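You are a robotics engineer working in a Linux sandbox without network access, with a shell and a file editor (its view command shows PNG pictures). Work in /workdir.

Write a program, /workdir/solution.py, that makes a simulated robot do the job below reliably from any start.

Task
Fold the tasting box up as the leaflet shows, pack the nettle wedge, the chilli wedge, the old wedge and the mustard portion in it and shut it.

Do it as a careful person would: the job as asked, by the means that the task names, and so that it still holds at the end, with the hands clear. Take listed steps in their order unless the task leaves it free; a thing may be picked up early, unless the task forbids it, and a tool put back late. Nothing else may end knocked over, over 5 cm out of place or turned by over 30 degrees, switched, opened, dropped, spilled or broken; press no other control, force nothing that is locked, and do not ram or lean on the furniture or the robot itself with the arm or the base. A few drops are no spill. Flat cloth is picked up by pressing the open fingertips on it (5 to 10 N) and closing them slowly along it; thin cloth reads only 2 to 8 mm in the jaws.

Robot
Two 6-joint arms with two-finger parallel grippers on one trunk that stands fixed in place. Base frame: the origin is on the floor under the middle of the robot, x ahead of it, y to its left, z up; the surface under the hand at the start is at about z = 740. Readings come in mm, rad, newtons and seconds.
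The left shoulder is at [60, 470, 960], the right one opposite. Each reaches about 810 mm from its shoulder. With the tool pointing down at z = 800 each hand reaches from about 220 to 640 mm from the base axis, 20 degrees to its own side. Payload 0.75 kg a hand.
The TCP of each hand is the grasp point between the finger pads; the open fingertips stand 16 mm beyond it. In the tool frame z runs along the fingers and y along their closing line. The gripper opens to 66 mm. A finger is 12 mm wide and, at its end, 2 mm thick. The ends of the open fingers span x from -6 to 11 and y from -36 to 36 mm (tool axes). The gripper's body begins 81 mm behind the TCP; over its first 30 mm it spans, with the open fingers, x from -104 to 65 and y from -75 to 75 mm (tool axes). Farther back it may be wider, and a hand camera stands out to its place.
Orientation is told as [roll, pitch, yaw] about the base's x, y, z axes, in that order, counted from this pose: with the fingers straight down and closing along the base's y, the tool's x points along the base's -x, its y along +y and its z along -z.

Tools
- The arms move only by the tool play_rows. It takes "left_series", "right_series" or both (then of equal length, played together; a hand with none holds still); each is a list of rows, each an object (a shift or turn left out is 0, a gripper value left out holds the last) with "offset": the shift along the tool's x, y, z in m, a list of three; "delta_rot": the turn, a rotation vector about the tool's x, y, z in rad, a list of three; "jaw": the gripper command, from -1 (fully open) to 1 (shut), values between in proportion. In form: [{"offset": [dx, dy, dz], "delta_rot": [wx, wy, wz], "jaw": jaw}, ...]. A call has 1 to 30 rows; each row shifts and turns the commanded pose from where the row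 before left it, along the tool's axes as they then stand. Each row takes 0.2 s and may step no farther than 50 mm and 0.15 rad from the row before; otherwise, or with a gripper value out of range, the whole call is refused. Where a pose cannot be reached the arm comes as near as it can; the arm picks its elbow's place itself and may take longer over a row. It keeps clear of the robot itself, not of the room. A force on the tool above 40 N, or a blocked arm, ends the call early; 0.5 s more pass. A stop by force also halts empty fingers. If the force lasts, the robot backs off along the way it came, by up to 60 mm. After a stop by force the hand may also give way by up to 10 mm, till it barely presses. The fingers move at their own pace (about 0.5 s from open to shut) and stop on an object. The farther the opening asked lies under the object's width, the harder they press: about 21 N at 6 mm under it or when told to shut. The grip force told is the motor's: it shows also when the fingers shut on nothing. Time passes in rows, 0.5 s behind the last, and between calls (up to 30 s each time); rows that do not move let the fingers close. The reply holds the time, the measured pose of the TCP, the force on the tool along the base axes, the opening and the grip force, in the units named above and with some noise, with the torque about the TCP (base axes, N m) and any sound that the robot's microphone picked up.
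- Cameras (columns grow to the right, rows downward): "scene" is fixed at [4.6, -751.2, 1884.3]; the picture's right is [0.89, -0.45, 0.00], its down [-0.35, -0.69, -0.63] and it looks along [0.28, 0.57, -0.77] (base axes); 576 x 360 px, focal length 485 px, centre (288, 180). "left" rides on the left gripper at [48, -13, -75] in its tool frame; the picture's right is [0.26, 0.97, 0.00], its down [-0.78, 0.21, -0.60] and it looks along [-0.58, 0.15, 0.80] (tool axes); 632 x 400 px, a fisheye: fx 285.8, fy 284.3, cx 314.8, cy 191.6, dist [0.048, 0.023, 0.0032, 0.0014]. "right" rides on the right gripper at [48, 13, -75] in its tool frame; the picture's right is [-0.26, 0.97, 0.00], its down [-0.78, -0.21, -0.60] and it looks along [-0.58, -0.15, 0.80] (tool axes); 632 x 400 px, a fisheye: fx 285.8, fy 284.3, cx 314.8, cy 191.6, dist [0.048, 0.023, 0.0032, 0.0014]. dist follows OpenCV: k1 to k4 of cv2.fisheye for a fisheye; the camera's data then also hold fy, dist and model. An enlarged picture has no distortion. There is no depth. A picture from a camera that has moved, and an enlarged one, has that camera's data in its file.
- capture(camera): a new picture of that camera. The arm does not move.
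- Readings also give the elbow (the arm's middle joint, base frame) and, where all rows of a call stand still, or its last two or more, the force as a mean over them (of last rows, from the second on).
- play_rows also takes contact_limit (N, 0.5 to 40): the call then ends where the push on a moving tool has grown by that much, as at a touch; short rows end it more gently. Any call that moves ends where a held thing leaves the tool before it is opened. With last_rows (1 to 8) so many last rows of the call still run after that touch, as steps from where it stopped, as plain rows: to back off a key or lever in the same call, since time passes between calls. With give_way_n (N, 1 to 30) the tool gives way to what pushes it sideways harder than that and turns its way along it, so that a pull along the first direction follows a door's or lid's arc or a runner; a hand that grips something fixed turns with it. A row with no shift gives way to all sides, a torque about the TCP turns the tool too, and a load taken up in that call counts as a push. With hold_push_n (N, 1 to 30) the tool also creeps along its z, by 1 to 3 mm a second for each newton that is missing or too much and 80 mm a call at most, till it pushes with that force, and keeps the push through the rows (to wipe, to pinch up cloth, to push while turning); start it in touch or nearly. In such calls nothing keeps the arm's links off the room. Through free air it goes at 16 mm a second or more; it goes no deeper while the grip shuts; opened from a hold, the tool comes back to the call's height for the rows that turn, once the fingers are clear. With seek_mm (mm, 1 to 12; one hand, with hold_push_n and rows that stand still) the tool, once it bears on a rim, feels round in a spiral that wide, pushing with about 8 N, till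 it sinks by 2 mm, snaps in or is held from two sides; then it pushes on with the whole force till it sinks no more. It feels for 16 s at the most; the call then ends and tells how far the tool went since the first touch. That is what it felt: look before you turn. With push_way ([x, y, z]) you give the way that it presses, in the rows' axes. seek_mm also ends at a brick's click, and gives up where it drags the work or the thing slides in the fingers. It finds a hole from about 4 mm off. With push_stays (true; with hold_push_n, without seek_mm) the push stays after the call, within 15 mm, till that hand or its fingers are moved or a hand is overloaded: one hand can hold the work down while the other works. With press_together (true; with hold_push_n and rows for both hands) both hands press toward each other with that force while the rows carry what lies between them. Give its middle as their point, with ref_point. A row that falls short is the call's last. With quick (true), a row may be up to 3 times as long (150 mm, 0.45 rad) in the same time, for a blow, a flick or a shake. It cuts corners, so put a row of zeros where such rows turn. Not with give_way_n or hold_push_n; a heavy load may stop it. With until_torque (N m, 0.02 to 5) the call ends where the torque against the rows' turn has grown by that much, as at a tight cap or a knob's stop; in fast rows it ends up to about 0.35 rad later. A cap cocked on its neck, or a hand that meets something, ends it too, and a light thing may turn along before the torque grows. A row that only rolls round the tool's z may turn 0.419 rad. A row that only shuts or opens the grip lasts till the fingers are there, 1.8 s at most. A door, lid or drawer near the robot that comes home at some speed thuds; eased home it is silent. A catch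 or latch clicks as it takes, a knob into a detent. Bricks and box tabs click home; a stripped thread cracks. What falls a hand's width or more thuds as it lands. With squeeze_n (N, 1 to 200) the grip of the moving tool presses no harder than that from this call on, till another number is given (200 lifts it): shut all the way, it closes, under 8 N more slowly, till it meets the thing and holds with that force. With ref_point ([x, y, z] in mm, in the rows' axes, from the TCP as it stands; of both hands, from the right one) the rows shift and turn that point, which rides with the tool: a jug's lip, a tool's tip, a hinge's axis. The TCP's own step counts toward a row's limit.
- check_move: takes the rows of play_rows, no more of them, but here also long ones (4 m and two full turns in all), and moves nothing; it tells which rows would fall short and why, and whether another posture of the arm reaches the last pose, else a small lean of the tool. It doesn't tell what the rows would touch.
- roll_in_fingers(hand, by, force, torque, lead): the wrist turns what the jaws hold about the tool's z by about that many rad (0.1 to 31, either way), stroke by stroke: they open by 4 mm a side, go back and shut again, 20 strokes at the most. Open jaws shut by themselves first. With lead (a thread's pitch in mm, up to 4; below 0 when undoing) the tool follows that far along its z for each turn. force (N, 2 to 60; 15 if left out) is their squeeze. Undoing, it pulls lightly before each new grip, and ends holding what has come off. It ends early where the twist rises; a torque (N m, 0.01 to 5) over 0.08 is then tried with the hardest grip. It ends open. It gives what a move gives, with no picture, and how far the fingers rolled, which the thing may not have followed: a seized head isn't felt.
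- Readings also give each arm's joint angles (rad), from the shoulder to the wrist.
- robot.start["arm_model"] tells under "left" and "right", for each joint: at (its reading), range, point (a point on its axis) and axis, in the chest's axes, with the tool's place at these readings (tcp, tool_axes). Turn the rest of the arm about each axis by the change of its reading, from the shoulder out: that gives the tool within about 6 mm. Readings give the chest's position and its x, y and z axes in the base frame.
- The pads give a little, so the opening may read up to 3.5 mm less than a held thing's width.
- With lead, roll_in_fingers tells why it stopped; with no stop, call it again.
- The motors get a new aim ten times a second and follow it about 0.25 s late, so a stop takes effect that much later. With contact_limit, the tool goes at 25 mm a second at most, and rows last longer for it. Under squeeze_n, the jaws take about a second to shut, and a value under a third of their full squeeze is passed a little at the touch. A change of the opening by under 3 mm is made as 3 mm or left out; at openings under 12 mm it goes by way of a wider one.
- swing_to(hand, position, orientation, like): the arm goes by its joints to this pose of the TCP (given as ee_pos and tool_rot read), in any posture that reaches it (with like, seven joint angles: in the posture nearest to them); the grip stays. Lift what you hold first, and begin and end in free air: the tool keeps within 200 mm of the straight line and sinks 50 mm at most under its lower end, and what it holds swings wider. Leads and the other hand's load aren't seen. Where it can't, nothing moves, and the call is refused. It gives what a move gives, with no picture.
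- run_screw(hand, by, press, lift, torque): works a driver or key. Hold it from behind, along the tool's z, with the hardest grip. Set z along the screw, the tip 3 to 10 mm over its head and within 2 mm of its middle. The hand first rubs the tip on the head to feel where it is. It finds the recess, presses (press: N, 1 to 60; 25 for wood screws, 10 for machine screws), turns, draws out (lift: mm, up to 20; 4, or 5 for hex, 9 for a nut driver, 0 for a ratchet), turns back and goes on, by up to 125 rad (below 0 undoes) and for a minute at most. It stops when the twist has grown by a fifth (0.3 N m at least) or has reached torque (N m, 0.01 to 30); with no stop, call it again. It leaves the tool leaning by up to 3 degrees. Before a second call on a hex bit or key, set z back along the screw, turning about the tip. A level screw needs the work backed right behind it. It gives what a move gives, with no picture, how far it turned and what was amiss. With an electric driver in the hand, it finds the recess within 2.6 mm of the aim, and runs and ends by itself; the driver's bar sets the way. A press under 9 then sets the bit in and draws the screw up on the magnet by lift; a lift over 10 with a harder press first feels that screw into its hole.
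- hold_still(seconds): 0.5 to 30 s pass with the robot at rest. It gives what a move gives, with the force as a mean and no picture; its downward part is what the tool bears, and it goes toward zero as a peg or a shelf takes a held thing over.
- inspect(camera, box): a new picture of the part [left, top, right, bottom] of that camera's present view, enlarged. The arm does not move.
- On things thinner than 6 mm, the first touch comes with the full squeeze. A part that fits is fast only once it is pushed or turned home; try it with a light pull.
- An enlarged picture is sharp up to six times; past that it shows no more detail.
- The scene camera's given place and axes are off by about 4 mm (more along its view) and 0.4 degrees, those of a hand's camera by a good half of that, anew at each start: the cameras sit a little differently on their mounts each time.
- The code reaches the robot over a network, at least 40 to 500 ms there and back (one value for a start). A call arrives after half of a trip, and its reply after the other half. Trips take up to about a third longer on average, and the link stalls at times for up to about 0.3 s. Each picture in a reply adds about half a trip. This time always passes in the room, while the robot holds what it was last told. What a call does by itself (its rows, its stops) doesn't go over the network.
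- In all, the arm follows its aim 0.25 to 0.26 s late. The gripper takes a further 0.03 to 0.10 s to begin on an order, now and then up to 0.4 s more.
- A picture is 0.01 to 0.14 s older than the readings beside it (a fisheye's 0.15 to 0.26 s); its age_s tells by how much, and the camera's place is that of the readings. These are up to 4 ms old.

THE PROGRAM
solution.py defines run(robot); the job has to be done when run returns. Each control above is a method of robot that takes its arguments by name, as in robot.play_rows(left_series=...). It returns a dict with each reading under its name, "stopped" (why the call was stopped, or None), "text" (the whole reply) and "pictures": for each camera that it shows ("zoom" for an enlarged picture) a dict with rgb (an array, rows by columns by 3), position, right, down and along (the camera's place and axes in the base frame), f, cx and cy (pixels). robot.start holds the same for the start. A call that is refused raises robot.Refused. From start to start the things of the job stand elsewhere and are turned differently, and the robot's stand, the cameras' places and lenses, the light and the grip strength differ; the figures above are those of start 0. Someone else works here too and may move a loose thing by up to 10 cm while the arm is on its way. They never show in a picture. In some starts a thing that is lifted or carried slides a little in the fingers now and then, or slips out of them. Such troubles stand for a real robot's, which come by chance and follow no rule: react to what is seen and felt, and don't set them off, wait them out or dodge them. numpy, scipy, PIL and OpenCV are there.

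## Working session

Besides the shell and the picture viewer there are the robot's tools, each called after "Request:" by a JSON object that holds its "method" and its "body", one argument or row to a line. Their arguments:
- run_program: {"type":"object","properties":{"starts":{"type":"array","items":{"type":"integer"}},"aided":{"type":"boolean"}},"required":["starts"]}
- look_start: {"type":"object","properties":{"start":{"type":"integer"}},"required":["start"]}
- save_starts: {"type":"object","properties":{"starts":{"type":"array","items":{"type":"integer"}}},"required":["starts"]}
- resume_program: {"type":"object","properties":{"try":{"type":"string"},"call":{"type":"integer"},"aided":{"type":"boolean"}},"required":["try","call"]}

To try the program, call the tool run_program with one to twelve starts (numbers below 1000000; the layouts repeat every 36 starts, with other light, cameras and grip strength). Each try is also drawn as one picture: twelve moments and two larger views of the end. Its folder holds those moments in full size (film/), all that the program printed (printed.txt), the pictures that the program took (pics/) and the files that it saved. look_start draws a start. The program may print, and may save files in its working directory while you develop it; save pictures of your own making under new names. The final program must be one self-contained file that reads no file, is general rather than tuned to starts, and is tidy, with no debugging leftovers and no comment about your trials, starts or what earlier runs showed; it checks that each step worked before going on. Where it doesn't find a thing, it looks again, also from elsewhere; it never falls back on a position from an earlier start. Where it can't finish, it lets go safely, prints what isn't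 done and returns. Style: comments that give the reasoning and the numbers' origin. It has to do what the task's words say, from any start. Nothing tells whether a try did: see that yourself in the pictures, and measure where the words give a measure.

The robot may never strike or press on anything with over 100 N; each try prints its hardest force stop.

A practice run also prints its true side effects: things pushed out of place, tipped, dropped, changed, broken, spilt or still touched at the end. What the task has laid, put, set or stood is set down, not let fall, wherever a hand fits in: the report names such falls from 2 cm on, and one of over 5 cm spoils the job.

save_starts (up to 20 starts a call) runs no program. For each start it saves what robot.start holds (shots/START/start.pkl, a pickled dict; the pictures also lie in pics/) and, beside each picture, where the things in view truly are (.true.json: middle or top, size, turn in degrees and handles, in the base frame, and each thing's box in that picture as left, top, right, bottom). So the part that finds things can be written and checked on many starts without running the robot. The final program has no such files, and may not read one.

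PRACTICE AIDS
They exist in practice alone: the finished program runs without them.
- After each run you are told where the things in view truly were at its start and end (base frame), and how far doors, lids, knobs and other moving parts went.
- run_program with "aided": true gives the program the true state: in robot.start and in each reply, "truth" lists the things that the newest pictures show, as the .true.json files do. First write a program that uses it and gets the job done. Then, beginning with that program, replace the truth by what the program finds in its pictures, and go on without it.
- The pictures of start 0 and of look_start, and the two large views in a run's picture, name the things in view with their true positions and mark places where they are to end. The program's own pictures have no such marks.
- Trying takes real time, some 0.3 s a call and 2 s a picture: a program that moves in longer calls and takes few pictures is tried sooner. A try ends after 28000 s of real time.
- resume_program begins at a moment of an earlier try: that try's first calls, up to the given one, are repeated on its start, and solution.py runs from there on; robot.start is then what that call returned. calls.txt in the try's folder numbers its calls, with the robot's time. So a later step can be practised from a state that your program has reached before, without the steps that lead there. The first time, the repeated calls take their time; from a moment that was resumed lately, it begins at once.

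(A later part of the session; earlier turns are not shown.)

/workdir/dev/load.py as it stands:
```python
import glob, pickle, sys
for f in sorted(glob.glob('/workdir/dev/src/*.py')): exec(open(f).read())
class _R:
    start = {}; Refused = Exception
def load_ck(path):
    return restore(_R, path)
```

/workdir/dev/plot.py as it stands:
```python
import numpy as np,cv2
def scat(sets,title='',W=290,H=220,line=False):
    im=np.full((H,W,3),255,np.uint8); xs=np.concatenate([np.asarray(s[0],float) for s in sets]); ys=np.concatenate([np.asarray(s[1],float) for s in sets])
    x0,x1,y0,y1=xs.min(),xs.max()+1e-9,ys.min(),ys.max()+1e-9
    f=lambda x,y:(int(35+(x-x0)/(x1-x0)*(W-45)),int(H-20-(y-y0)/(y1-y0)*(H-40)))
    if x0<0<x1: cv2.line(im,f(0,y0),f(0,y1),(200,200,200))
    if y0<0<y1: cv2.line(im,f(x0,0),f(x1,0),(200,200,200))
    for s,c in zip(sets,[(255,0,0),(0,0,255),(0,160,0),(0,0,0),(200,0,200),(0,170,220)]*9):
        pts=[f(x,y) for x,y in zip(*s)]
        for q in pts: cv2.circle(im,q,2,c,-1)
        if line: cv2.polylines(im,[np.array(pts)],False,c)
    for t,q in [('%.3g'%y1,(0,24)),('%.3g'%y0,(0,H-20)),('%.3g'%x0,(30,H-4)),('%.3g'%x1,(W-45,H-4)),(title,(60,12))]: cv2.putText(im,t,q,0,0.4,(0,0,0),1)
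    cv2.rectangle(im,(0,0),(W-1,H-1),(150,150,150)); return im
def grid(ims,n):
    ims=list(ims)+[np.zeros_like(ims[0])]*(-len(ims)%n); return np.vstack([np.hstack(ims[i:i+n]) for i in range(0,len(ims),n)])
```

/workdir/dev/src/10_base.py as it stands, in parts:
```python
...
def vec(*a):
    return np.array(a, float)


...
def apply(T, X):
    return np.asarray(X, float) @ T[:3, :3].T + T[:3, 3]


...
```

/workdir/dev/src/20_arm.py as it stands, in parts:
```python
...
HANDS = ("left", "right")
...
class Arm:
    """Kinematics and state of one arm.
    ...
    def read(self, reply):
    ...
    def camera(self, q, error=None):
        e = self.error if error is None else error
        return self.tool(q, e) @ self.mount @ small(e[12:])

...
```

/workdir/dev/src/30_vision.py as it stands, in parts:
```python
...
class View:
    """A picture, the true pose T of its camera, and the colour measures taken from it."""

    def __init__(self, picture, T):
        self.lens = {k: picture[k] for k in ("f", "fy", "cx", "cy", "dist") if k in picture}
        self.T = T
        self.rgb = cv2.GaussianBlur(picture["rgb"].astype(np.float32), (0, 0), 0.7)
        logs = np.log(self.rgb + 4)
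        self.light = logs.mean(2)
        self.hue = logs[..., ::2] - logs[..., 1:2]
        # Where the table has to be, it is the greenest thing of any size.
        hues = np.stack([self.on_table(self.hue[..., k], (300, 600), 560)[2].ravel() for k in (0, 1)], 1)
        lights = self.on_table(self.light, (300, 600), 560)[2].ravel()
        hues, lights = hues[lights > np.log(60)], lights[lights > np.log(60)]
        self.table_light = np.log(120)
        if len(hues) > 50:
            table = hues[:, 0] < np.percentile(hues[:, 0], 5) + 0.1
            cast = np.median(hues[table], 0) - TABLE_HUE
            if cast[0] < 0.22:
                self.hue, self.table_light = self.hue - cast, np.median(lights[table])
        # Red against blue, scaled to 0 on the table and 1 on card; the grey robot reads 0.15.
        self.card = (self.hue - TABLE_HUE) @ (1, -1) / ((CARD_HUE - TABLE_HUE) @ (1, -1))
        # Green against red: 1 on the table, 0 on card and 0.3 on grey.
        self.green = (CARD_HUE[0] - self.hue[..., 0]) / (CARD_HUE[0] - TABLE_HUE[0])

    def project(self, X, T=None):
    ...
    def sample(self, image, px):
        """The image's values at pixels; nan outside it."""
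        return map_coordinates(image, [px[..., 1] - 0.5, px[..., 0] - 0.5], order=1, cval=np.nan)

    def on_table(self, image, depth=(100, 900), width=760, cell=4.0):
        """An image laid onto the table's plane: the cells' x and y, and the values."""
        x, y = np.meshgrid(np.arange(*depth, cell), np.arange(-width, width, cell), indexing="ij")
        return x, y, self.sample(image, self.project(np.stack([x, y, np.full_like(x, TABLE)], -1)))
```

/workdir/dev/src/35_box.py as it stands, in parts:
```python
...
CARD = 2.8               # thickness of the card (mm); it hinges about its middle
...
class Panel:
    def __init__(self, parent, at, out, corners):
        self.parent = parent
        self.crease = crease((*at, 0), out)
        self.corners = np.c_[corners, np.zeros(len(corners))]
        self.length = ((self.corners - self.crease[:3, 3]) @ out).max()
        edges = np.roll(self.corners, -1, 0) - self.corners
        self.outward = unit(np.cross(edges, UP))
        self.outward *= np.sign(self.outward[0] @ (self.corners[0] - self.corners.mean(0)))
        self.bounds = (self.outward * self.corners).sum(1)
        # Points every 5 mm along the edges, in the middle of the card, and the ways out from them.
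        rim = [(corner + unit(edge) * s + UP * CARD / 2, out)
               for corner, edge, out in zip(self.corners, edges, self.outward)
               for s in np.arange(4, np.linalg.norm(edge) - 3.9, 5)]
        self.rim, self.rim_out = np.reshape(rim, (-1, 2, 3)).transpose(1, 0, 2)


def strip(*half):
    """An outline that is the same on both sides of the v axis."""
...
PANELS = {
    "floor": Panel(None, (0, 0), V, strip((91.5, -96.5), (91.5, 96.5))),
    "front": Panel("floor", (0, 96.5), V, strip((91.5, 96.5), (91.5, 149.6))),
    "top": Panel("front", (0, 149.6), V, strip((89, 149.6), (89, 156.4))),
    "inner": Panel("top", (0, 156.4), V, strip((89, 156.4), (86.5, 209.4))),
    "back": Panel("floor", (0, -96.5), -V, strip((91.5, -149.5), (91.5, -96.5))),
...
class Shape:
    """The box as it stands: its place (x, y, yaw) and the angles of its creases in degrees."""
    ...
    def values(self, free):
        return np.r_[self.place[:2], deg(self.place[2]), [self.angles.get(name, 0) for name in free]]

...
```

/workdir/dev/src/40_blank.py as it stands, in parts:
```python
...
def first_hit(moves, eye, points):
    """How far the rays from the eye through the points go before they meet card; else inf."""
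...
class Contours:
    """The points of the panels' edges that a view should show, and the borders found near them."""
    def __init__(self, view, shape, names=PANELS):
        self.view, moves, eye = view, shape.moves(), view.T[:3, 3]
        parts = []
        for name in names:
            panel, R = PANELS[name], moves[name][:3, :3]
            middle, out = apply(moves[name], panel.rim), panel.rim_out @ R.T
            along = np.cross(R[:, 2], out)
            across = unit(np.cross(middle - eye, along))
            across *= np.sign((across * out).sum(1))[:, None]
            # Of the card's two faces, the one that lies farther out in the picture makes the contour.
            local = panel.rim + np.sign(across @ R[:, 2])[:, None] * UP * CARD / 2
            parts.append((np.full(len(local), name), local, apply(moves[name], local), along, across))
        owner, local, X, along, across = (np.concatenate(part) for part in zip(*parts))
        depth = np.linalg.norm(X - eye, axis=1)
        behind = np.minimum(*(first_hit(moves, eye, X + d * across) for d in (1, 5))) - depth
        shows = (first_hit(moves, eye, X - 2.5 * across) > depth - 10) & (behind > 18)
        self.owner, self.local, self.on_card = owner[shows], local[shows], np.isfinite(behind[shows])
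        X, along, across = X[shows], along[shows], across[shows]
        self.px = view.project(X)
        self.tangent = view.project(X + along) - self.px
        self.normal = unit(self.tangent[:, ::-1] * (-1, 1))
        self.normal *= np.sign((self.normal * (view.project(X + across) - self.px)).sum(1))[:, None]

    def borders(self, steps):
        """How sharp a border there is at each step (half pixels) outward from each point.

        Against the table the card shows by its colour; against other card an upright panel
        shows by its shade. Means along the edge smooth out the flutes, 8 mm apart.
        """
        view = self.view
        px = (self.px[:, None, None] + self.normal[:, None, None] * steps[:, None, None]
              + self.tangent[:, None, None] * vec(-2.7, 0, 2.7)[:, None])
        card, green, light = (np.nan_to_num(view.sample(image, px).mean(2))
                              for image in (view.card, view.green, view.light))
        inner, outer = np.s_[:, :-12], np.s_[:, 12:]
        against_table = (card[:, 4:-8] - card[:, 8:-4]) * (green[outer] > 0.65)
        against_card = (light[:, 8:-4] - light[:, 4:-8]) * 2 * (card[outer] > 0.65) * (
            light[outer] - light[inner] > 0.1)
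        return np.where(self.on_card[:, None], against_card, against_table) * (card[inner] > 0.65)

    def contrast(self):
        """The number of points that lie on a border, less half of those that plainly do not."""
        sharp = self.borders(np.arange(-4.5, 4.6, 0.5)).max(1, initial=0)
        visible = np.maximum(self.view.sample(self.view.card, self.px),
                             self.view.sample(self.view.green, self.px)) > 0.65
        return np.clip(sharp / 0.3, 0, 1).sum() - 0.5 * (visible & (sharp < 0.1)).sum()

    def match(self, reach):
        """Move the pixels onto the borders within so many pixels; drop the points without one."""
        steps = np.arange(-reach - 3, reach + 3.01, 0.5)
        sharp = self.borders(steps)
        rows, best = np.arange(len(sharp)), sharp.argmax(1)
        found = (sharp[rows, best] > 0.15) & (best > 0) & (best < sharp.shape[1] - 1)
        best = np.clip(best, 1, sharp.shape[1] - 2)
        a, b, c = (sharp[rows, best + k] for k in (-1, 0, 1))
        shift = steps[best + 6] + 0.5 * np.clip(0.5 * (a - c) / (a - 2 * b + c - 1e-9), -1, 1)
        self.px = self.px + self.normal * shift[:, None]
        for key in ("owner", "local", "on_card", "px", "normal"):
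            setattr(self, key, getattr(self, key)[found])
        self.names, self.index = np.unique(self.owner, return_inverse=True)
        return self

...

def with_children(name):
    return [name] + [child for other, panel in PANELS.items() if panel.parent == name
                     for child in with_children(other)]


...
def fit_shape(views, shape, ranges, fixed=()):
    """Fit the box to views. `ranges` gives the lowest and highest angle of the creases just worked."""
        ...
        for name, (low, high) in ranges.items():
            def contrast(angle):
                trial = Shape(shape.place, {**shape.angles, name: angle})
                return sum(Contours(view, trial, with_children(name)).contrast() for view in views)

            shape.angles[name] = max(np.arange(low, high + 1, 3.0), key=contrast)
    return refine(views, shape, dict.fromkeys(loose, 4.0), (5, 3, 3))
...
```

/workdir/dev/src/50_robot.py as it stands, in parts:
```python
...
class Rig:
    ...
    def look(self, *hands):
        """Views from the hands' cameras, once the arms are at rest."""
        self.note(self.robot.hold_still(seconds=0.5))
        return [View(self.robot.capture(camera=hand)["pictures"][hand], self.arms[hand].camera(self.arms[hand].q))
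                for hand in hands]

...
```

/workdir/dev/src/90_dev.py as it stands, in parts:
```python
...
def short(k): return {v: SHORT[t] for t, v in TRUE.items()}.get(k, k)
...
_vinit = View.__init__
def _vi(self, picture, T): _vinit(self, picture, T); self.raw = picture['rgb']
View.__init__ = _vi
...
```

Request:
{"method": "run_program", "body": {
  "starts": [8,10,14,34],
  "aided": true
}}

```text
start 8: the program ran to its end; ended at 491 s after 277 calls; force stops 0; side effects: none; picture: runs/061_start8/film.png
truly, at the start (base frame, mm): tasting box middle [422.0, 58.0, 741.0], turned 176.0 degrees; nettle wedge middle [663.0, 301.0, 752.0], turned 140.0 degrees; tasting box inside top [422.0, 57.0, 743.0], turned 176.0 degrees; chilli wedge middle [471.0, 360.0, 752.0], turned 60.0 degrees; old wedge middle [567.0, -344.0, 752.0], turned 134.0 degrees; mustard portion middle [404.0, -506.0, 752.0], turned 100.0 degrees; tasting box lid middle [403.0, -182.0, 741.0], turned to 0.0 degrees (shut 90.0, open 0.0); tasting box right lid wing middle [295.0, -177.0, 741.0], turned to 0.0 degrees (shut 90.0, open 0.0); tasting box lid flap middle [394.0, -295.0, 741.0], turned to 0.0 degrees (shut 90.0, open 0.0); tasting box right side middle [304.0, 68.0, 741.0], turned to 0.0 degrees (shut 90.0, open 0.0); tasting box right front ear middle [314.0, 190.0, 741.0], turned to -0.0 degrees (shut 90.0, open 0.0); tasting box left lid wing middle [510.0, -194.0, 741.0], turned to 0.0 degrees (shut 90.0, open 0.0); tasting box back wall middle [412.0, -64.0, 741.0], turned to -0.0 degrees (shut 90.0, open 0.0); tasting box front wall middle [432.0, 181.0, 741.0], turned to -0.0 degrees (shut 90.0, open 0.0); tasting box wall top middle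 [434.0, 211.0, 741.0], turned to -0.0 degrees (shut 90.0, open 0.0); tasting box right back ear middle [295.0, -54.0, 741.0], turned to 0.0 degrees (shut 90.0, open 0.0)
truly, at the end (base frame, mm): tasting box middle [399.0, 65.0, 742.0], turned -175.0 degrees; nettle wedge middle [663.0, 301.0, 752.0], turned 140.0 degrees; tasting box inside top [400.0, 63.0, 743.0], turned -175.0 degrees; chilli wedge middle [471.0, 360.0, 752.0], turned 60.0 degrees; old wedge middle [567.0, -344.0, 752.0], turned 134.0 degrees; mustard portion middle [404.0, -506.0, 752.0], turned 100.0 degrees; tasting box wall top middle [387.0, 218.0, 742.0], turned to -0.1 degrees (shut 90.0, open 0.0); tasting box right front ear middle [290.0, 178.0, 768.0], turned to -16.5 degrees (shut 90.0, open 0.0); tasting box front wall middle [390.0, 188.0, 742.0], turned to 0.0 degrees (shut 90.0, open 0.0); tasting box inner wall middle [385.0, 247.0, 742.0], turned to 0.0 degrees (shut 90.0, open 0.0); tasting box right back ear middle [309.0, -64.0, 768.0], turned to -16.5 degrees (shut 90.0, open 0.0); tasting box back wall middle [409.0, -58.0, 741.0], turned to -0.0 degrees (shut 90.0, open 0.0); tasting box left front ear middle [489.0, 194.0, 768.0], turned to -12.8 degrees (shut 90.0, open 0.0); tasting box left back ear middle [508.0, -48.0, 768.0], turned to -12.8 degrees (shut 90.0, open 0.0); tasting box lid middle [419.0, -175.0, 741.0], turned to 0.0 degrees (shut 90.0, open 0.0); tasting box right lid wing middle [311.0, -187.0, 742.0], turned to 0.0 degrees (shut 90.0, open 0.0)
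truly, parts that move: tasting box lid turns from 90 (shut) to 0 (open) degrees: 0 at the start, 0 to 0 on the way, 0 at the end; tasting box right lid wing turns from 90 (shut) to 0 (open) degrees: 0 at the start, 0 to 0 on the way, 0 at the end; tasting box lid flap turns from 90 (shut) to 0 (open) degrees: 0 at the start, 0 to 0 on the way, 0 at the end; tasting box right side turns from 90 (shut) to 0 (open) degrees: 0 at the start, 0 to 148.8 on the way, 88.3 at the end; tasting box right front ear turns from 90 (shut) to 0 (open) degrees: -0 at the start, -35.8 to 0.1 on the way, -16.5 at the end; tasting box left lid wing turns from 90 (shut) to 0 (open) degrees: 0 at the start, 0 to 0 on the way, 0 at the end; tasting box back wall turns from 90 (shut) to 0 (open) degrees: -0 at the start, -0 to -0 on the way, -0 at the end; tasting box front wall turns from 90 (shut) to 0 (open) degrees: -0 at the start, -0 to 0.1 on the way, 0 at the end
SEE 277 [398.2  62.6   4.5] n430 fS=88(87) fFE=-13(-13) fBE=-13(-13) nS=107(88) nFE=4(-16) nBE=5(-16) box [399.0, 65.0, 742.0] 5 t0 nS
CHECKPOINT sides call 277

start 10: the program ran to its end; ended at 482 s after 273 calls; force stops 0; side effects: none; picture: runs/061_start10/film.png
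truly, at the start (base frame, mm): tasting box middle [435.0, 76.0, 741.0], turned -171.0 degrees; nettle wedge middle [483.0, 387.0, 752.0], turned -156.0 degrees; tasting box inside top [435.0, 75.0, 743.0], turned -171.0 degrees; chilli wedge middle [387.0, 391.0, 752.0], turned 85.0 degrees; old wedge middle [611.0, -428.0, 752.0], turned -108.0 degrees; mustard portion middle [367.0, -367.0, 752.0], turned 53.0 degrees; tasting box right front ear middle [299.0, 179.0, 741.0], turned to -0.0 degrees (shut 90.0, open 0.0); tasting box right side middle [318.0, 58.0, 741.0], turned to 0.0 degrees (shut 90.0, open 0.0); tasting box front wall middle [415.0, 198.0, 741.0], turned to -0.0 degrees (shut 90.0, open 0.0); tasting box wall top middle [411.0, 228.0, 741.0], turned to -0.0 degrees (shut 90.0, open 0.0); tasting box inner wall middle [406.0, 257.0, 741.0], turned to -0.0 degrees (shut 90.0, open 0.0); tasting box right back ear middle [337.0, -63.0, 741.0], turned to 0.0 degrees (shut 90.0, open 0.0); tasting box left front ear middle [532.0, 216.0, 741.0], turned to -0.0 degrees (shut 90.0, open 0.0); tasting box right lid wing middle [366.0, -182.0, 741.0], turned to 0.0 degrees (shut 90.0, open 0.0); tasting box left side middle [551.0, 95.0, 741.0], turned to 0.0 degrees (shut 90.0, open 0.0); tasting box back wall middle [454.0, -46.0, 741.0], turned to -0.0 degrees (shut 90.0, open 0.0)
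truly, at the end (base frame, mm): tasting box middle [398.0, 58.0, 742.0], turned -176.0 degrees; nettle wedge middle [483.0, 387.0, 752.0], turned -156.0 degrees; tasting box inside top [398.0, 56.0, 743.0], turned -176.0 degrees; chilli wedge middle [387.0, 391.0, 752.0], turned 85.0 degrees; old wedge middle [611.0, -428.0, 752.0], turned -108.0 degrees; mustard portion middle [367.0, -367.0, 752.0], turned 53.0 degrees; tasting box right back ear middle [308.0, -71.0, 768.0], turned to -14.2 degrees (shut 90.0, open 0.0); tasting box back wall middle [407.0, -65.0, 742.0], turned to 0.0 degrees (shut 90.0, open 0.0); tasting box left back ear middle [506.0, -56.0, 768.0], turned to -12.7 degrees (shut 90.0, open 0.0); tasting box wall top middle [387.0, 210.0, 742.0], turned to -0.1 degrees (shut 90.0, open 0.0); tasting box left front ear middle [488.0, 187.0, 768.0], turned to -12.7 degrees (shut 90.0, open 0.0); tasting box inner wall middle [384.0, 240.0, 742.0], turned to 0.0 degrees (shut 90.0, open 0.0); tasting box front wall middle [389.0, 181.0, 742.0], turned to 0.0 degrees (shut 90.0, open 0.0); tasting box right front ear middle [289.0, 172.0, 768.0], turned to -14.3 degrees (shut 90.0, open 0.0); tasting box lid middle [416.0, -183.0, 741.0], turned to -0.0 degrees (shut 90.0, open 0.0); tasting box right lid wing middle [309.0, -194.0, 742.0], turned to 0.0 degrees (shut 90.0, open 0.0)
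truly, parts that move: tasting box right front ear turns from 90 (shut) to 0 (open) degrees: -0 at the start, -30.2 to -0 on the way, -14.3 at the end; tasting box right side turns from 90 (shut) to 0 (open) degrees: 0 at the start, 0 to 147.4 on the way, 87.8 at the end; tasting box front wall turns from 90 (shut) to 0 (open) degrees: -0 at the start, -0 to 0.2 on the way, 0 at the end; tasting box wall top turns from 90 (shut) to 0 (open) degrees: -0 at the start, -0.1 to -0 on the way, -0.1 at the end; tasting box inner wall turns from 90 (shut) to 0 (open) degrees: -0 at the start, -0 to 0.1 on the way, 0 at the end; tasting box right back ear turns from 90 (shut) to 0 (open) degrees: 0 at the start, -30.2 to 0.1 on the way, -14.2 at the end; tasting box left front ear turns from 90 (shut) to 0 (open) degrees: -0 at the start, -27.9 to -0 on the way, -12.7 at the end; tasting box right lid wing turns from 90 (shut) to 0 (open) degrees: 0 at the start, 0 to 0 on the way, 0 at the end
SEE 273 [393.7  59.1   4.4] n453 fS=88(87) fFE=-13(-13) fBE=-13(-13) nS=106(88) nFE=-1(-14) nBE=0(-14) box [398.0, 58.0, 742.0] 4 t0 nS
CHECKPOINT sides call 273

start 14: the program ran to its end; ended at 471 s after 281 calls; force stops 0; side effects: none; picture: runs/061_start14/film.png
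truly, at the start (base frame, mm): tasting box middle [412.0, -4.0, 741.0], turned 179.0 degrees; nettle wedge middle [637.0, 342.0, 752.0], turned 44.0 degrees; tasting box inside top [412.0, -6.0, 743.0], turned 179.0 degrees; chilli wedge middle [366.0, 346.0, 752.0], turned -72.0 degrees; old wedge middle [591.0, -335.0, 752.0], turned -16.0 degrees; mustard portion middle [565.0, -430.0, 752.0], turned 162.0 degrees; tasting box right back ear middle [292.0, -125.0, 741.0], turned to 0.0 degrees (shut 90.0, open 0.0); tasting box back wall middle [410.0, -128.0, 741.0], turned to -0.0 degrees (shut 90.0, open 0.0); tasting box right side middle [294.0, -3.0, 741.0], turned to 0.0 degrees (shut 90.0, open 0.0); tasting box right lid wing middle [300.0, -248.0, 741.0], turned to 0.0 degrees (shut 90.0, open 0.0); tasting box lid middle [408.0, -246.0, 741.0], turned to 0.0 degrees (shut 90.0, open 0.0); tasting box left back ear middle [528.0, -129.0, 741.0], turned to 0.0 degrees (shut 90.0, open 0.0); tasting box right front ear middle [296.0, 120.0, 741.0], turned to -0.0 degrees (shut 90.0, open 0.0); tasting box left side middle [530.0, -6.0, 741.0], turned to 0.0 degrees (shut 90.0, open 0.0); tasting box left lid wing middle [516.0, -251.0, 741.0], turned to 0.0 degrees (shut 90.0, open 0.0); tasting box front wall middle [414.0, 119.0, 741.0], turned to -0.0 degrees (shut 90.0, open 0.0)
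truly, at the end (base frame, mm): tasting box middle [397.0, 65.0, 741.0], turned -177.0 degrees; nettle wedge middle [637.0, 342.0, 752.0], turned 44.0 degrees; tasting box inside top [397.0, 63.0, 743.0], turned -177.0 degrees; chilli wedge middle [366.0, 346.0, 752.0], turned -72.0 degrees; old wedge middle [591.0, -335.0, 752.0], turned -16.0 degrees; mustard portion middle [565.0, -430.0, 752.0], turned 162.0 degrees; tasting box wall top middle [389.0, 218.0, 742.0], turned to -0.0 degrees (shut 90.0, open 0.0); tasting box inner wall middle [388.0, 247.0, 742.0], turned to -0.0 degrees (shut 90.0, open 0.0); tasting box right front ear middle [291.0, 181.0, 768.0], turned to -15.7 degrees (shut 90.0, open 0.0); tasting box front wall middle [391.0, 188.0, 742.0], turned to 0.0 degrees (shut 90.0, open 0.0); tasting box left front ear middle [492.0, 191.0, 768.0], turned to -17.5 degrees (shut 90.0, open 0.0); tasting box back wall middle [403.0, -58.0, 742.0], turned to 0.0 degrees (shut 90.0, open 0.0); tasting box left back ear middle [504.0, -51.0, 768.0], turned to -17.5 degrees (shut 90.0, open 0.0); tasting box right back ear middle [303.0, -61.0, 768.0], turned to -15.7 degrees (shut 90.0, open 0.0); tasting box lid middle [409.0, -176.0, 742.0], turned to -0.0 degrees (shut 90.0, open 0.0); tasting box left lid wing middle [517.0, -174.0, 742.0], turned to 0.0 degrees (shut 90.0, open 0.0)
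truly, parts that move: tasting box right back ear turns from 90 (shut) to 0 (open) degrees: 0 at the start, -35.3 to 0 on the way, -15.7 at the end; tasting box back wall turns from 90 (shut) to 0 (open) degrees: -0 at the start, -0 to -0 on the way, 0 at the end; tasting box right side turns from 90 (shut) to 0 (open) degrees: 0 at the start, 0 to 148.7 on the way, 88.2 at the end; tasting box right lid wing turns from 90 (shut) to 0 (open) degrees: 0 at the start, 0 to 0 on the way, 0 at the end; tasting box lid turns from 90 (shut) to 0 (open) degrees: 0 at the start, 0 to 0 on the way, -0 at the end; tasting box left back ear turns from 90 (shut) to 0 (open) degrees: 0 at the start, -39.8 to 0 on the way, -17.5 at the end; tasting box right front ear turns from 90 (shut) to 0 (open) degrees: -0 at the start, -35.3 to 0.1 on the way, -15.7 at the end; tasting box left side turns from 90 (shut) to 0 (open) degrees: 0 at the start, 0 to 149.7 on the way, 88.1 at the end
SEE 281 [399.6  63.4   2.9] n412 fS=89(88) fFE=-17(-18) fBE=-18(-18) nS=104(88) nFE=7(-16) nBE=-30(-16) box [397.0, 65.0, 741.0] 3 t0 nS
CHECKPOINT sides call 281

start 34: the program ran to its end; ended at 163 s after 109 calls; force stops 0; side effects: wj box is still touched; picture: runs/061_start34/film.png
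truly, at the start (base frame, mm): tasting box middle [477.0, 76.0, 741.0], turned 171.0 degrees; nettle wedge middle [554.0, 429.0, 752.0], turned -11.0 degrees; tasting box inside top [477.0, 74.0, 743.0], turned 171.0 degrees; chilli wedge middle [437.0, 359.0, 752.0], turned 164.0 degrees; old wedge middle [643.0, -465.0, 752.0], turned -121.0 degrees; mustard portion middle [536.0, -506.0, 752.0], turned 140.0 degrees; tasting box right front ear middle [379.0, 215.0, 741.0], turned to -0.0 degrees (shut 90.0, open 0.0); tasting box right side middle [360.0, 94.0, 741.0], turned to 0.0 degrees (shut 90.0, open 0.0); tasting box front wall middle [496.0, 198.0, 741.0], turned to -0.0 degrees (shut 90.0, open 0.0); tasting box wall top middle [500.0, 227.0, 741.0], turned to -0.0 degrees (shut 90.0, open 0.0); tasting box inner wall middle [505.0, 256.0, 741.0], turned to -0.0 degrees (shut 90.0, open 0.0); tasting box right back ear middle [342.0, -27.0, 741.0], turned to 0.0 degrees (shut 90.0, open 0.0); tasting box right lid wing middle [333.0, -150.0, 741.0], turned to 0.0 degrees (shut 90.0, open 0.0); tasting box left front ear middle [612.0, 179.0, 741.0], turned to -0.0 degrees (shut 90.0, open 0.0); tasting box back wall middle [458.0, -46.0, 741.0], turned to -0.0 degrees (shut 90.0, open 0.0); tasting box left side middle [594.0, 58.0, 741.0], turned to 0.0 degrees (shut 90.0, open 0.0)
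truly, at the end (base frame, mm): tasting box middle [409.0, 64.0, 741.0], turned -180.0 degrees; nettle wedge middle [554.0, 429.0, 752.0], turned -11.0 degrees; tasting box inside top [409.0, 62.0, 743.0], turned -180.0 degrees; chilli wedge middle [437.0, 359.0, 752.0], turned 164.0 degrees; old wedge middle [643.0, -465.0, 752.0], turned -121.0 degrees; mustard portion middle [536.0, -506.0, 752.0], turned 140.0 degrees; tasting box left front ear middle [526.0, 188.0, 748.0], turned to 0.0 degrees (shut 90.0, open 0.0); tasting box left side middle [527.0, 65.0, 748.0], turned to 13.8 degrees (shut 90.0, open 0.0); tasting box back wall middle [410.0, -59.0, 742.0], turned to 0.0 degrees (shut 90.0, open 0.0); tasting box front wall middle [408.0, 187.0, 742.0], turned to 0.1 degrees (shut 90.0, open 0.0); tasting box right side middle [291.0, 63.0, 742.0], turned to 0.0 degrees (shut 90.0, open 0.0); tasting box wall top middle [408.0, 217.0, 742.0], turned to -0.1 degrees (shut 90.0, open 0.0); tasting box inner wall middle [408.0, 247.0, 742.0], turned to 0.1 degrees (shut 90.0, open 0.0); tasting box left back ear middle [528.0, -57.0, 748.0], turned to 0.0 degrees (shut 90.0, open 0.0); tasting box right back ear middle [292.0, -59.0, 742.0], turned to 0.0 degrees (shut 90.0, open 0.0); tasting box right front ear middle [290.0, 186.0, 742.0], turned to 0.1 degrees (shut 90.0, open 0.0)
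truly, parts that move: tasting box right front ear turns from 90 (shut) to 0 (open) degrees: -0 at the start, -0 to 0.1 on the way, 0.1 at the end; tasting box right side turns from 90 (shut) to 0 (open) degrees: 0 at the start, 0 to 0 on the way, 0 at the end; tasting box front wall turns from 90 (shut) to 0 (open) degrees: -0 at the start, -0 to 0.1 on the way, 0.1 at the end; tasting box wall top turns from 90 (shut) to 0 (open) degrees: -0 at the start, -0.1 to -0 on the way, -0.1 at the end; tasting box inner wall turns from 90 (shut) to 0 (open) degrees: -0 at the start, -0 to 0.1 on the way, 0.1 at the end; tasting box right back ear turns from 90 (shut) to 0 (open) degrees: 0 at the start, 0 to 0 on the way, 0 at the end; tasting box right lid wing turns from 90 (shut) to 0 (open) degrees: 0 at the start, 0 to 0 on the way, 0 at the end; tasting box left front ear turns from 90 (shut) to 0 (open) degrees: -0 at the start, -0 to -0 on the way, 0 at the end
   !! call 109 {'l.cam-r.cam': 6, 'r.cam-l.cam': 6}
EXC Trouble('the left hand cannot reach [538. 131. 850.]') [('run', 1191), ('side', 1179), ('start_fold', 972), ('go', 708), ('track', 681)]
```

```bash
cd /workdir; for s in 8 34; do echo "== $s"; grep -v '!!' runs/061_start$s/log.txt | cut -c1-200; done; for s in 10 14; do echo "== $s"; grep -E 'SEE|held|cal ' runs/061_start$s/log.txt | cut -c1-200; done
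```

```text
== 8
cal 20 [12. 22. 18. 18. 22. 16. 27. 14. 17. 17. 16. 18. 16. 27. 14. 17. 16. 16. 16. 15.] [array([ 0.4,  0.3, -0. , -1.7,  1.9,  0.4,  6.1,  0.1,  1.6, -0.1, -0. ,  0.1,  1.2, -1.1,  0.8,  0.1,  0.1,  
[420.7  56.2  -4.6] box [422.0, 58.0, 741.0] -4 t0 
CHECKPOINT cal call 66
SEE 74 [404.3  62.5  -1.5] n417  box [406.0, 65.0, 742.0] -1 t0 
SEE 82 [402.3  60.1  -0.5] n410  box [404.0, 62.0, 742.0] 0 t0 
CHECKPOINT drag call 82
  edge: in(-12.9,3.9) out(53.0,-1.0) g0 F[-4.9  0.6 -3.3] 
  sq: in(-8.9,1.3) out(50.9,1.6) g13 F[ -7.4   1.1 -22.1] fS=4
  [3, 6]: in(-9.6,1.6) out(48.9,7.8) g12 F[ -5.1  -0.7 -23.8] fS=10
  [9, 12]: in(-9.7,2.1) out(47.2,14.3) g11 F[ -4.2  -1.3 -24.7] fS=17
  [15, 18]: in(-9.5,2.3) out(44.9,20.1) g11 F[ -3.6  -1.8 -25.1] fS=23
  [21, 24]: in(-5.0,1.9) out(-5.0,1.9) g26 F[ 13.4  -9.9 -30.1] fS=8
SEE 113 [403.   59.9   0.7] n408 fS=8(8) box [405.0, 62.0, 742.0] 1 t0 fS
  edge: in(-14.0,4.3) out(51.8,-0.9) g0 F[-4.   0.2 -4. ] 
  sq: in(-13.5,1.3) out(50.7,1.6) g13 F[ -6.2   0.6 -22.8] fS=12
  [3, 6]: in(-14.9,1.7) out(47.2,7.9) g12 F[ -2.3  -2.5 -25.9] fS=19
  [9, 12]: in(-13.2,2.4) out(45.0,14.8) g12 F[ -1.5  -3.2 -27. ] fS=26
  [15, 18]: in(-10.6,2.7) out(41.4,19.3) g8 F[ -0.8  -4.3 -27.4] fS=31
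  [21, 24]: in(-8.4,2.6) out(37.7,22.4) g11 F[ -1.7  -4.1 -25.9] fS=34
  [27, 30]: in(-8.6,2.9) out(35.0,27.2) g11 F[ -1.5  -4.1 -25.7] fS=40
SEE 147 [398.   59.8   4.3] n413 fS=16(16) box [400.0, 62.0, 742.0] 4 t0 fS
  top: in(-88.6,42.7) out(-22.9,36.5) g0 F[-1.1 -5.3 -6.6] fS=124
  held 133 f4: in(-91.4,41.0) out(-25.7,34.7) g0 F[-1.1 -4.5 -5.5] fS=128
SEE 175 [397.7  59.8   4.2] n426 fS=75(74) box [399.0, 63.0, 742.0] 4 t0 fS
  top: in(-96.1,35.0) out(-30.4,28.9) g0 F[-3.3 -0.3 -6.5] fS=138 fFE=-5 fBE=-5
  held 151 f11: in(-102.0,30.3) out(-36.3,24.0) g0 F[ -4.3  -2.2 -11.2] fS=147 fFE=-28 fBE=-28
SEE 210 [397.1  61.4   4.5] n438 fS=88(87) fFE=-13(-13) fBE=-13(-13) box [398.0, 64.0, 742.0] 5 t0 fS
CHECKPOINT far call 210
  edge: in(-9.5,4.8) out(56.4,0.1) g0 F[-6.8  2.2 -6.7] 
  sq: in(-9.6,2.3) out(52.8,2.2) g13 F[ -4.6   0.4 -23.2] 
  [3, 6]: in(-9.7,2.7) out(52.1,9.1) g12 F[ -4.6   0.6 -23.7] nS=9
  [9, 12]: in(-10.0,2.9) out(50.6,15.5) g11 F[ -4.6   0.8 -23.8] nS=17
  [15, 18]: in(-9.8,2.8) out(48.3,21.6) g11 F[ -4.4   0.5 -23.3] nS=24
  [21, 24]: in(-4.1,2.9) out(45.8,26.1) g11 F[ -5.6   0.7 -22.7] nS=30
  [27, 30]: in(1.4,3.1) out(43.9,29.1) g12 F[ -7.    0.6 -21.2] nS=33
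  [33]: in(1.6,3.5) out(42.9,31.1) g10 F[ -7.3   0.7 -21.2] nS=36
SEE 243 [397.5  61.4   4.3] n419 fS=88(87) fFE=-13(-13) fBE=-13(-13) nS=12(12) box [399.0, 64.0, 742.0] 4 t0 nS
  top: in(-99.7,35.6) out(-34.0,28.9) g1 F[-4.9  2.1 -9.6] nS=141 nFE=-11 nBE=-11
  held 151 f14: in(-102.0,29.7) out(-36.3,23.3) g1 F[ -5.8  -2.  -10.1] nS=149 nFE=-36 nBE=-36
SEE 277 [398.2  62.6   4.5] n430 fS=88(87) fFE=-13(-13) fBE=-13(-13) nS=107(88) nFE=4(-16) nBE=5(-16) box [399.0, 65.0, 742.0] 5 t0 nS
CHECKPOINT sides call 277
== 34
cal 20 [25. 21. 23. 27. 26. 16. 22. 17. 12. 12. 23. 20. 32. 24. 50. 34. 27. 15. 47. 34.] [array([ -0.7,  -0.1,  -0.2,   1. ,  -2.1,   0.7, -11.3,  -0.1,  -0.1,   0.2,   0. ,  -0.2,   1.6,  -3.2,  -3.6
[470.8  72.   -9.1] box [477.0, 76.0, 741.0] -9 t0 
CHECKPOINT cal call 66
SEE 74 [410.9  64.9  -1.4] n330  box [417.0, 68.0, 742.0] -1 t0 
SEE 82 [403.   61.7  -0.3] n330  box [409.0, 65.0, 742.0] 0 t0 
CHECKPOINT drag call 82
  edge: in(-10.1,5.3) out(55.7,1.0) g0 F[-5.9  0.4 -4.1] 
  sq: in(-8.6,4.3) out(53.1,3.6) g12 F[ -3.4  -1.7 -26.6] 
  [3, 6]: in(-8.6,4.1) out(52.5,10.0) g12 F[ -3.2  -1.7 -26.6] fS=9
  [9, 12]: in(-8.6,4.3) out(51.1,16.7) g11 F[ -2.5  -2.2 -27.3] fS=17
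  [15, 18]: in(-8.6,4.4) out(48.8,22.9) g11 F[ -1.6  -2.8 -28. ] fS=24
  [21, 24]: in(-8.2,4.4) out(46.1,28.3) g11 F[ -1.6  -2.7 -27.6] fS=31
  [27, 30]: in(-4.0,5.0) out(42.5,32.1) g10 F[ -4.8  -1.1 -24.9] fS=35
  [33]: in(-1.1,4.7) out(9.8,11.3) g0 F[  4.7  -4.2 -24.3] fS=14
EXC Trouble('the left hand cannot reach [538. 131. 850.]') [('run', 1191), ('side', 1179), ('start_fold', 972), ('go', 708), ('track', 681)]
== 10
cal 20 [19. 14. 19. 31. 31. 16. 20. 18. 15. 12. 26. 15. 16. 15. 17. 12. 25. 11. 14. 14.] [array([-0.7, -0.2,  0.5,  3.2,  1.1, -2. ,  1.4, -2.7,  0.3,  0.2,  0.1, -0.2, -0.2,  0.5, -1.1, -0.1,  0.2,  
CHECKPOINT cal call 66
SEE 74 [405.3  60.6   2.2] n401  box [409.0, 60.0, 742.0] 2 t0 
SEE 82 [402.   59.4   1.1] n400  box [406.0, 58.0, 742.0] 1 t0 
SEE 112 [402.   59.    1.6] n403 fS=6(6) box [406.0, 58.0, 742.0] 2 t0 fS
SEE 144 [396.9  59.8   4.2] n395 fS=12(13) box [401.0, 59.0, 742.0] 4 t0 fS
  held 134 f5: in(-92.0,41.1) out(-26.4,35.1) g0 F[-2.5 -1.5 -3.8] fS=128
SEE 176 [396.1  60.2   4.3] n413 fS=75(74) box [400.0, 59.0, 742.0] 4 t0 fS
  held 151 f11: in(-101.1,29.3) out(-35.5,23.3) g0 F[-6.4  0.7 -8.4] fS=146 fFE=-28 fBE=-28
SEE 210 [394.   60.2   4.6] n448 fS=88(87) fFE=-13(-13) fBE=-13(-13) box [398.0, 59.0, 742.0] 5 t0 fS
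SEE 241 [394.2  59.4   4.4] n426 fS=88(87) fFE=-13(-13) fBE=-13(-13) nS=14(14) box [398.0, 59.0, 742.0] 4 t0 nS
  held 150 f13: in(-102.0,31.5) out(-36.5,24.2) g0 F[ -6.4   0.2 -11.4] nS=147 nFE=-30 nBE=-30
SEE 273 [393.7  59.1   4.4] n453 fS=88(87) fFE=-13(-13) fBE=-13(-13) nS=106(88) nFE=-1(-14) nBE=0(-14) box [398.0, 58.0, 742.0] 4 t0 nS
== 14
cal 20 [17. 15. 18. 29. 27. 33. 27. 20. 13. 17. 22. 22. 24. 32. 21. 11. 10. 14. 17. 17.] [array([ 0.6, -0.1,  0.1, -1.9,  1.3,  1.9,  6.2, -1.2,  0.7,  0.1,  0.2,  0.1,  0.6, -0.8, -4.5,  0.1,  0. ,  
CHECKPOINT cal call 66
SEE 74 [404.   51.2  -0.2] n419  box [401.0, 53.0, 742.0] 0 t0 
SEE 82 [401.1  58.1  -0.4] n417  box [399.0, 60.0, 742.0] 0 t0 
SEE 112 [402.2  59.6   0.6] n391 fS=4(3) box [400.0, 61.0, 742.0] 0 t0 fS
SEE 143 [398.8  61.3   3.1] n404 fS=14(13) box [397.0, 63.0, 742.0] 3 t0 fS
  held 133 f3: in(-92.1,41.5) out(-26.4,34.9) g1 F[-0.6 -3.4 -4.6] fS=129
SEE 173 [399.2  62.8   3.2] n392 fS=76(75) box [397.0, 65.0, 742.0] 3 t0 fS
  held 152 f12: in(-100.4,29.3) out(-34.7,23.2) g1 F[-7.9  1.7 -8.4] fS=148 fFE=-36 fBE=-36
SEE 208 [398.8  63.4   3.2] n448 fS=89(88) fFE=-17(-18) fBE=-19(-18) box [396.0, 65.0, 742.0] 3 t0 fS
SEE 241 [399.   63.2   2.9] n419 fS=89(88) fFE=-17(-18) fBE=-19(-18) nS=14(14) box [397.0, 65.0, 742.0] 3 t0 nS
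  held 151 f15: in(-101.9,29.7) out(-36.2,23.3) g2 F[ -8.6   2.5 -14.2] nS=149 nFE=-35 nBE=-35
SEE 281 [399.6  63.4   2.9] n412 fS=89(88) fFE=-17(-18) fBE=-18(-18) nS=104(88) nFE=7(-16) nBE=-30(-16) box [397.0, 65.0, 741.0] 3 t0 nS
```

```bash
cd /workdir
cat > dev/fit1.py <<'E'
exec(open('/workdir/dev/load.py').read())
exec(open('/workdir/dev/plot.py').read())
import time
def draw(v, shape, k=2):
    im = cv2.resize(v.rgb[..., ::-1].astype('u1'), None, fx=k, fy=k); c = Contours(v, shape)
    for p in c.px: cv2.circle(im, tuple(int(x) for x in p * k), 1, (255, 255, 0), -1)
    c.match(3)
    for p, o in zip(c.px, c.on_card): cv2.circle(im, tuple(int(x) for x in p * k), 2, (255, 0, 255) if o else (0, 0, 255), -1)
    return cv2.resize(im, (700, 443), interpolation=cv2.INTER_AREA)
def load_see(p):
    D = pickle.load(open(p, 'rb')); D['vs'] = [View(dict(l, rgb=cv2.imdecode(im, 1)), T) for l, T, im in D['views']]; return D
def refit(p):
    D = load_see(p); s = fit_shape(D['vs'], Shape(*D['before']), D['ranges'], D['fixed']); t = D['truth']
    print(p[-22:], s.values([]), f'n{s.support}', ' '.join(f"{short(k)}={a:.0f}" + (f"({t[k]:.0f})" if k in t else '') + (f"~{s.doubt[k]:.1f}" if s.doubt.get(k, 0) > 1 else '') for k, a in s.angles.items() if k not in D['fixed'])); return D, s
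if __name__ == '__main__':
    ims = []
    for p in sys.argv[1:]:
        D, s = refit(p); ims += [draw(v, s) for v in D['vs']]
    cv2.imwrite('/workdir/dev/v.png', grid(ims[-4:], 2))
E
python3 dev/fit1.py runs/061_start8/see_0277.pkl
```

```text
61_start8/see_0277.pkl [398.2  62.6   4.5] n430 fS=88(87) fFE=-13(-13) fBE=-13(-13) nS=107(88) nFE=4(-16) nBE=5(-16)~3.5
```

View /workdir/dev/v.png

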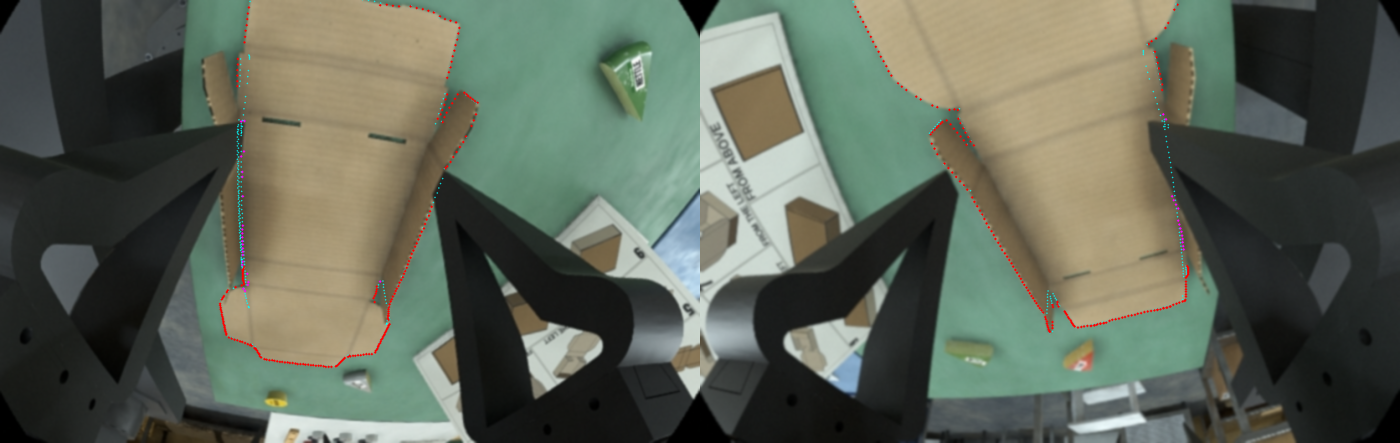

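```bash
cd /workdir; python3 - <<'E'
p='/workdir/dev/src/30_vision.py'; s=open(p).read()
s=s.replace('''    """A picture, the true pose T of its camera, and the colour measures taken from it."""

    def __init__(self, picture, T):''','''    """A picture, the true pose T of its camera, and the colour measures taken from it.

    `mount` is the camera's pose on its tool, if it rides on one.
    """

    def __init__(self, picture, T, mount=None):''').replace("        self.T = T\n        self.rgb","        self.T, self.mount = T, mount\n        self.rgb")
s=s.replace('''    def on_table(''','''    def unhidden(self, X):
        """Which points are sure not to be hidden by the robot: those above or between the open
        fingers, whose lower edges run from x = -8 at the tips back at a slope of 0.36."""
        if self.mount is None:
            return np.zeros(len(X), bool)
        eye, rays = self.mount[:3, 3], (X - self.T[:3, 3]) @ self.T[:3, :3] @ self.mount[:3, :3].T
        edge = vec(1, 0, -0.36)
        reach = (vec(-8, 0, 16) - eye) @ edge / np.minimum(rays @ edge, -1e-6)
        return (rays[:, 0] > -0.36 * rays[:, 2]) | (np.abs(eye[1] + reach * rays[:, 1]) < 29)

    def on_table(''')
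open(p,'w').write(s)
p='/workdir/dev/src/35_box.py'; s=open(p).read()
s=s.replace('''.transpose(1, 0, 2)
''','''.transpose(1, 0, 2)
        grid = np.mgrid[-150:150:3.0, -380:220:3.0, CARD / 2:CARD:CARD].reshape(3, -1).T
        self.face = grid[(grid @ self.outward.T < self.bounds).all(1)]
''')
open(p,'w').write(s)
p='/workdir/dev/src/40_blank.py'; s=open(p).read()
s=s.replace('''            parts.append((np.full(len(local), name), local, apply(moves[name], local), along, across))
        owner, local, X, along, across = (np.concatenate(part) for part in zip(*parts))''','''            parts.append((np.full(len(local), name), local, apply(moves[name], local), along, across,
                          (across * out).sum(1) < 0.12))
        owner, local, X, along, across, edge_on = (np.concatenate(part) for part in zip(*parts))''')
s=s.replace('''(behind > 18)
''','''(behind > 18)
        shows &= ~(edge_on & np.isfinite(behind))
''')
s=s.replace('''        self.px = view.project(X)
''','''        self.px, self.unhidden = view.project(X), view.unhidden(X)
''')
s=s.replace('''        against_table = (card[:, 4:-8] - card[:, 8:-4]) * (green[outer] > 0.65)
''','''        # Grey beyond the card is the floor past the table's edge, unless it is the robot.
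        against_table = (card[:, 4:-8] - card[:, 8:-4]) * (
            (green[outer] > 0.65) | (self.unhidden[:, None] & (card[outer] < 0.4) & (light[outer] > 0)))
''')
s=s.replace(s[s.index("    def contrast(self)"):s.index("    def match(self")],'')
s=s.replace('''def with_children(''','''def evidence(view, shape, names):
    """How much speaks for some panels being where the shape has them: the card that they alone
    account for (in patches of 16 pixels), less the table that they would hide, and the points of
    their edges that lie on a border of shade."""
    moves, eye = shape.moves(), view.T[:3, 3]
    others = {name: move for name, move in moves.items() if name not in names}
    total = 0.0
    for name in names:
        X = apply(moves[name], PANELS[name].face)
        X = X[np.isinf(first_hit(others, eye, X))]
        px = view.project(X)
        area = np.abs(np.linalg.det(np.stack([view.project(X + 3 * moves[name][:3, k]) - px for k in (0, 1)], 1)))
        total += area / 16 @ ((view.sample(view.card, px) > 0.65) * 1.0 - (view.sample(view.green, px) > 0.65))
    contours = Contours(view, shape, names)
    sharp = contours.borders(np.arange(-4.5, 4.6, 0.5)).max(1, initial=0)[contours.on_card]
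    return total + (np.clip(sharp / 0.3, 0, 1) - 0.2).sum()


def with_children(''')
s=s.replace('''            def contrast(angle):
                trial = Shape(shape.place, {**shape.angles, name: angle})
                return sum(Contours(view, trial, with_children(name)).contrast() for view in views)

            shape.angles[name] = max(np.arange(low, high + 1, 3.0), key=contrast)''','''            def score(angle):
                trial = Shape(shape.place, {**shape.angles, name: angle})
                return sum(evidence(view, trial, with_children(name)) for view in views)

            shape.angles[name] = max(np.arange(low, high + 1, 3.0), key=score)''')
open(p,'w').write(s)
p='/workdir/dev/src/50_robot.py'; s=open(p).read()
s=s.replace('''        return [View(self.robot.capture(camera=hand)["pictures"][hand], self.arms[hand].camera(self.arms[hand].q))
                for hand in hands]''','''        return [View(self.robot.capture(camera=arm.name)["pictures"][arm.name], arm.camera(arm.q), arm.mount)
                for arm in map(self.arms.get, hands)]''')
open(p,'w').write(s)
p='/workdir/dev/src/90_dev.py'; s=open(p).read()
s=s.replace("def _vi(self, picture, T): _vinit(self, picture, T);","def _vi(self, picture, T, mount=None): _vinit(self, picture, T, mount);")
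open(p,'w').write(s)
p='/workdir/dev/fit1.py'; s=open(p).read()
s=s.replace("T) for l, T, im in D['views']]","T, m) for (l, T, im), m in zip(D['views'], MOUNTS)]").replace("import time\n","import time\n_st = pickle.load(open('/workdir/shots/33/start.pkl', 'rb')); MOUNTS = [Arm(h, _st).mount for h in HANDS]\n")
s=s.replace("D = load_see(p); s = fit_shape","D = load_see(p); t0 = time.time(); s = fit_shape").replace("if k not in D['fixed']));","if k not in D['fixed']), round(time.time() - t0, 1));")
open(p,'w').write(s)
E
python3 dev/fit1.py runs/061_start{10,14}/see_0{1,2}*.pkl runs/061_start8/see_0{1,2}*.pkl
```

```text
1_start10/see_0112.pkl [402.   59.    1.6] n403 fS=6(6) 0.3
1_start10/see_0144.pkl [396.9  59.8   4.2] n396 fS=12(13) 0.3
1_start10/see_0176.pkl [396.1  60.2   4.3] n413 fS=75(74) 0.5
1_start10/see_0210.pkl [394.   60.2   4.6] n448 fS=88(87) fFE=-13(-13) fBE=-13(-13) 1.4
1_start10/see_0241.pkl [394.2  59.4   4.4] n427 fS=88(87) fFE=-13(-13) fBE=-13(-13) nS=14(14) 0.4
1_start10/see_0273.pkl [393.7  59.2   4.4] n481 fS=88(87) fFE=-13(-13) fBE=-13(-13) nS=88(88) nFE=-14(-14) nBE=-15(-14) 1.4
1_start14/see_0112.pkl [402.2  59.6   0.6] n393 fS=4(3) 0.3
1_start14/see_0143.pkl [398.8  61.3   3.1] n407 fS=14(13) 0.3
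1_start14/see_0173.pkl [399.2  62.8   3.2] n392 fS=76(75) 0.5
1_start14/see_0208.pkl [398.8  63.4   3.2] n444 fS=89(88) fFE=-17(-18) fBE=-19(-18) 1.4
1_start14/see_0241.pkl [399.   63.2   2.9] n414 fS=89(88) fFE=-17(-18) fBE=-19(-18) nS=14(14) 0.4
1_start14/see_0281.pkl [399.6  63.5   3. ] n500 fS=89(88) fFE=-17(-18) fBE=-18(-18) nS=88(88) nFE=-16(-16) nBE=-16(-16) 1.4
61_start8/see_0113.pkl [403.   59.9   0.7] n410 fS=8(8) 0.3
61_start8/see_0147.pkl [398.   59.9   4.3] n415 fS=16(16) 0.3
61_start8/see_0175.pkl [397.7  59.8   4.2] n424 fS=75(74) 0.5
61_start8/see_0210.pkl [397.   61.5   4.5] n440 fS=88(87) fFE=-13(-13) fBE=-13(-13) 1.4
61_start8/see_0243.pkl [397.5  61.4   4.3] n421 fS=88(87) fFE=-14(-13) fBE=-13(-13) nS=13(12) 0.4
61_start8/see_0277.pkl [398.1  62.8   4.5] n484 fS=88(87) fFE=-13(-13) fBE=-13(-13) nS=89(88) nFE=-17(-16) nBE=-17(-16) 1.4
```

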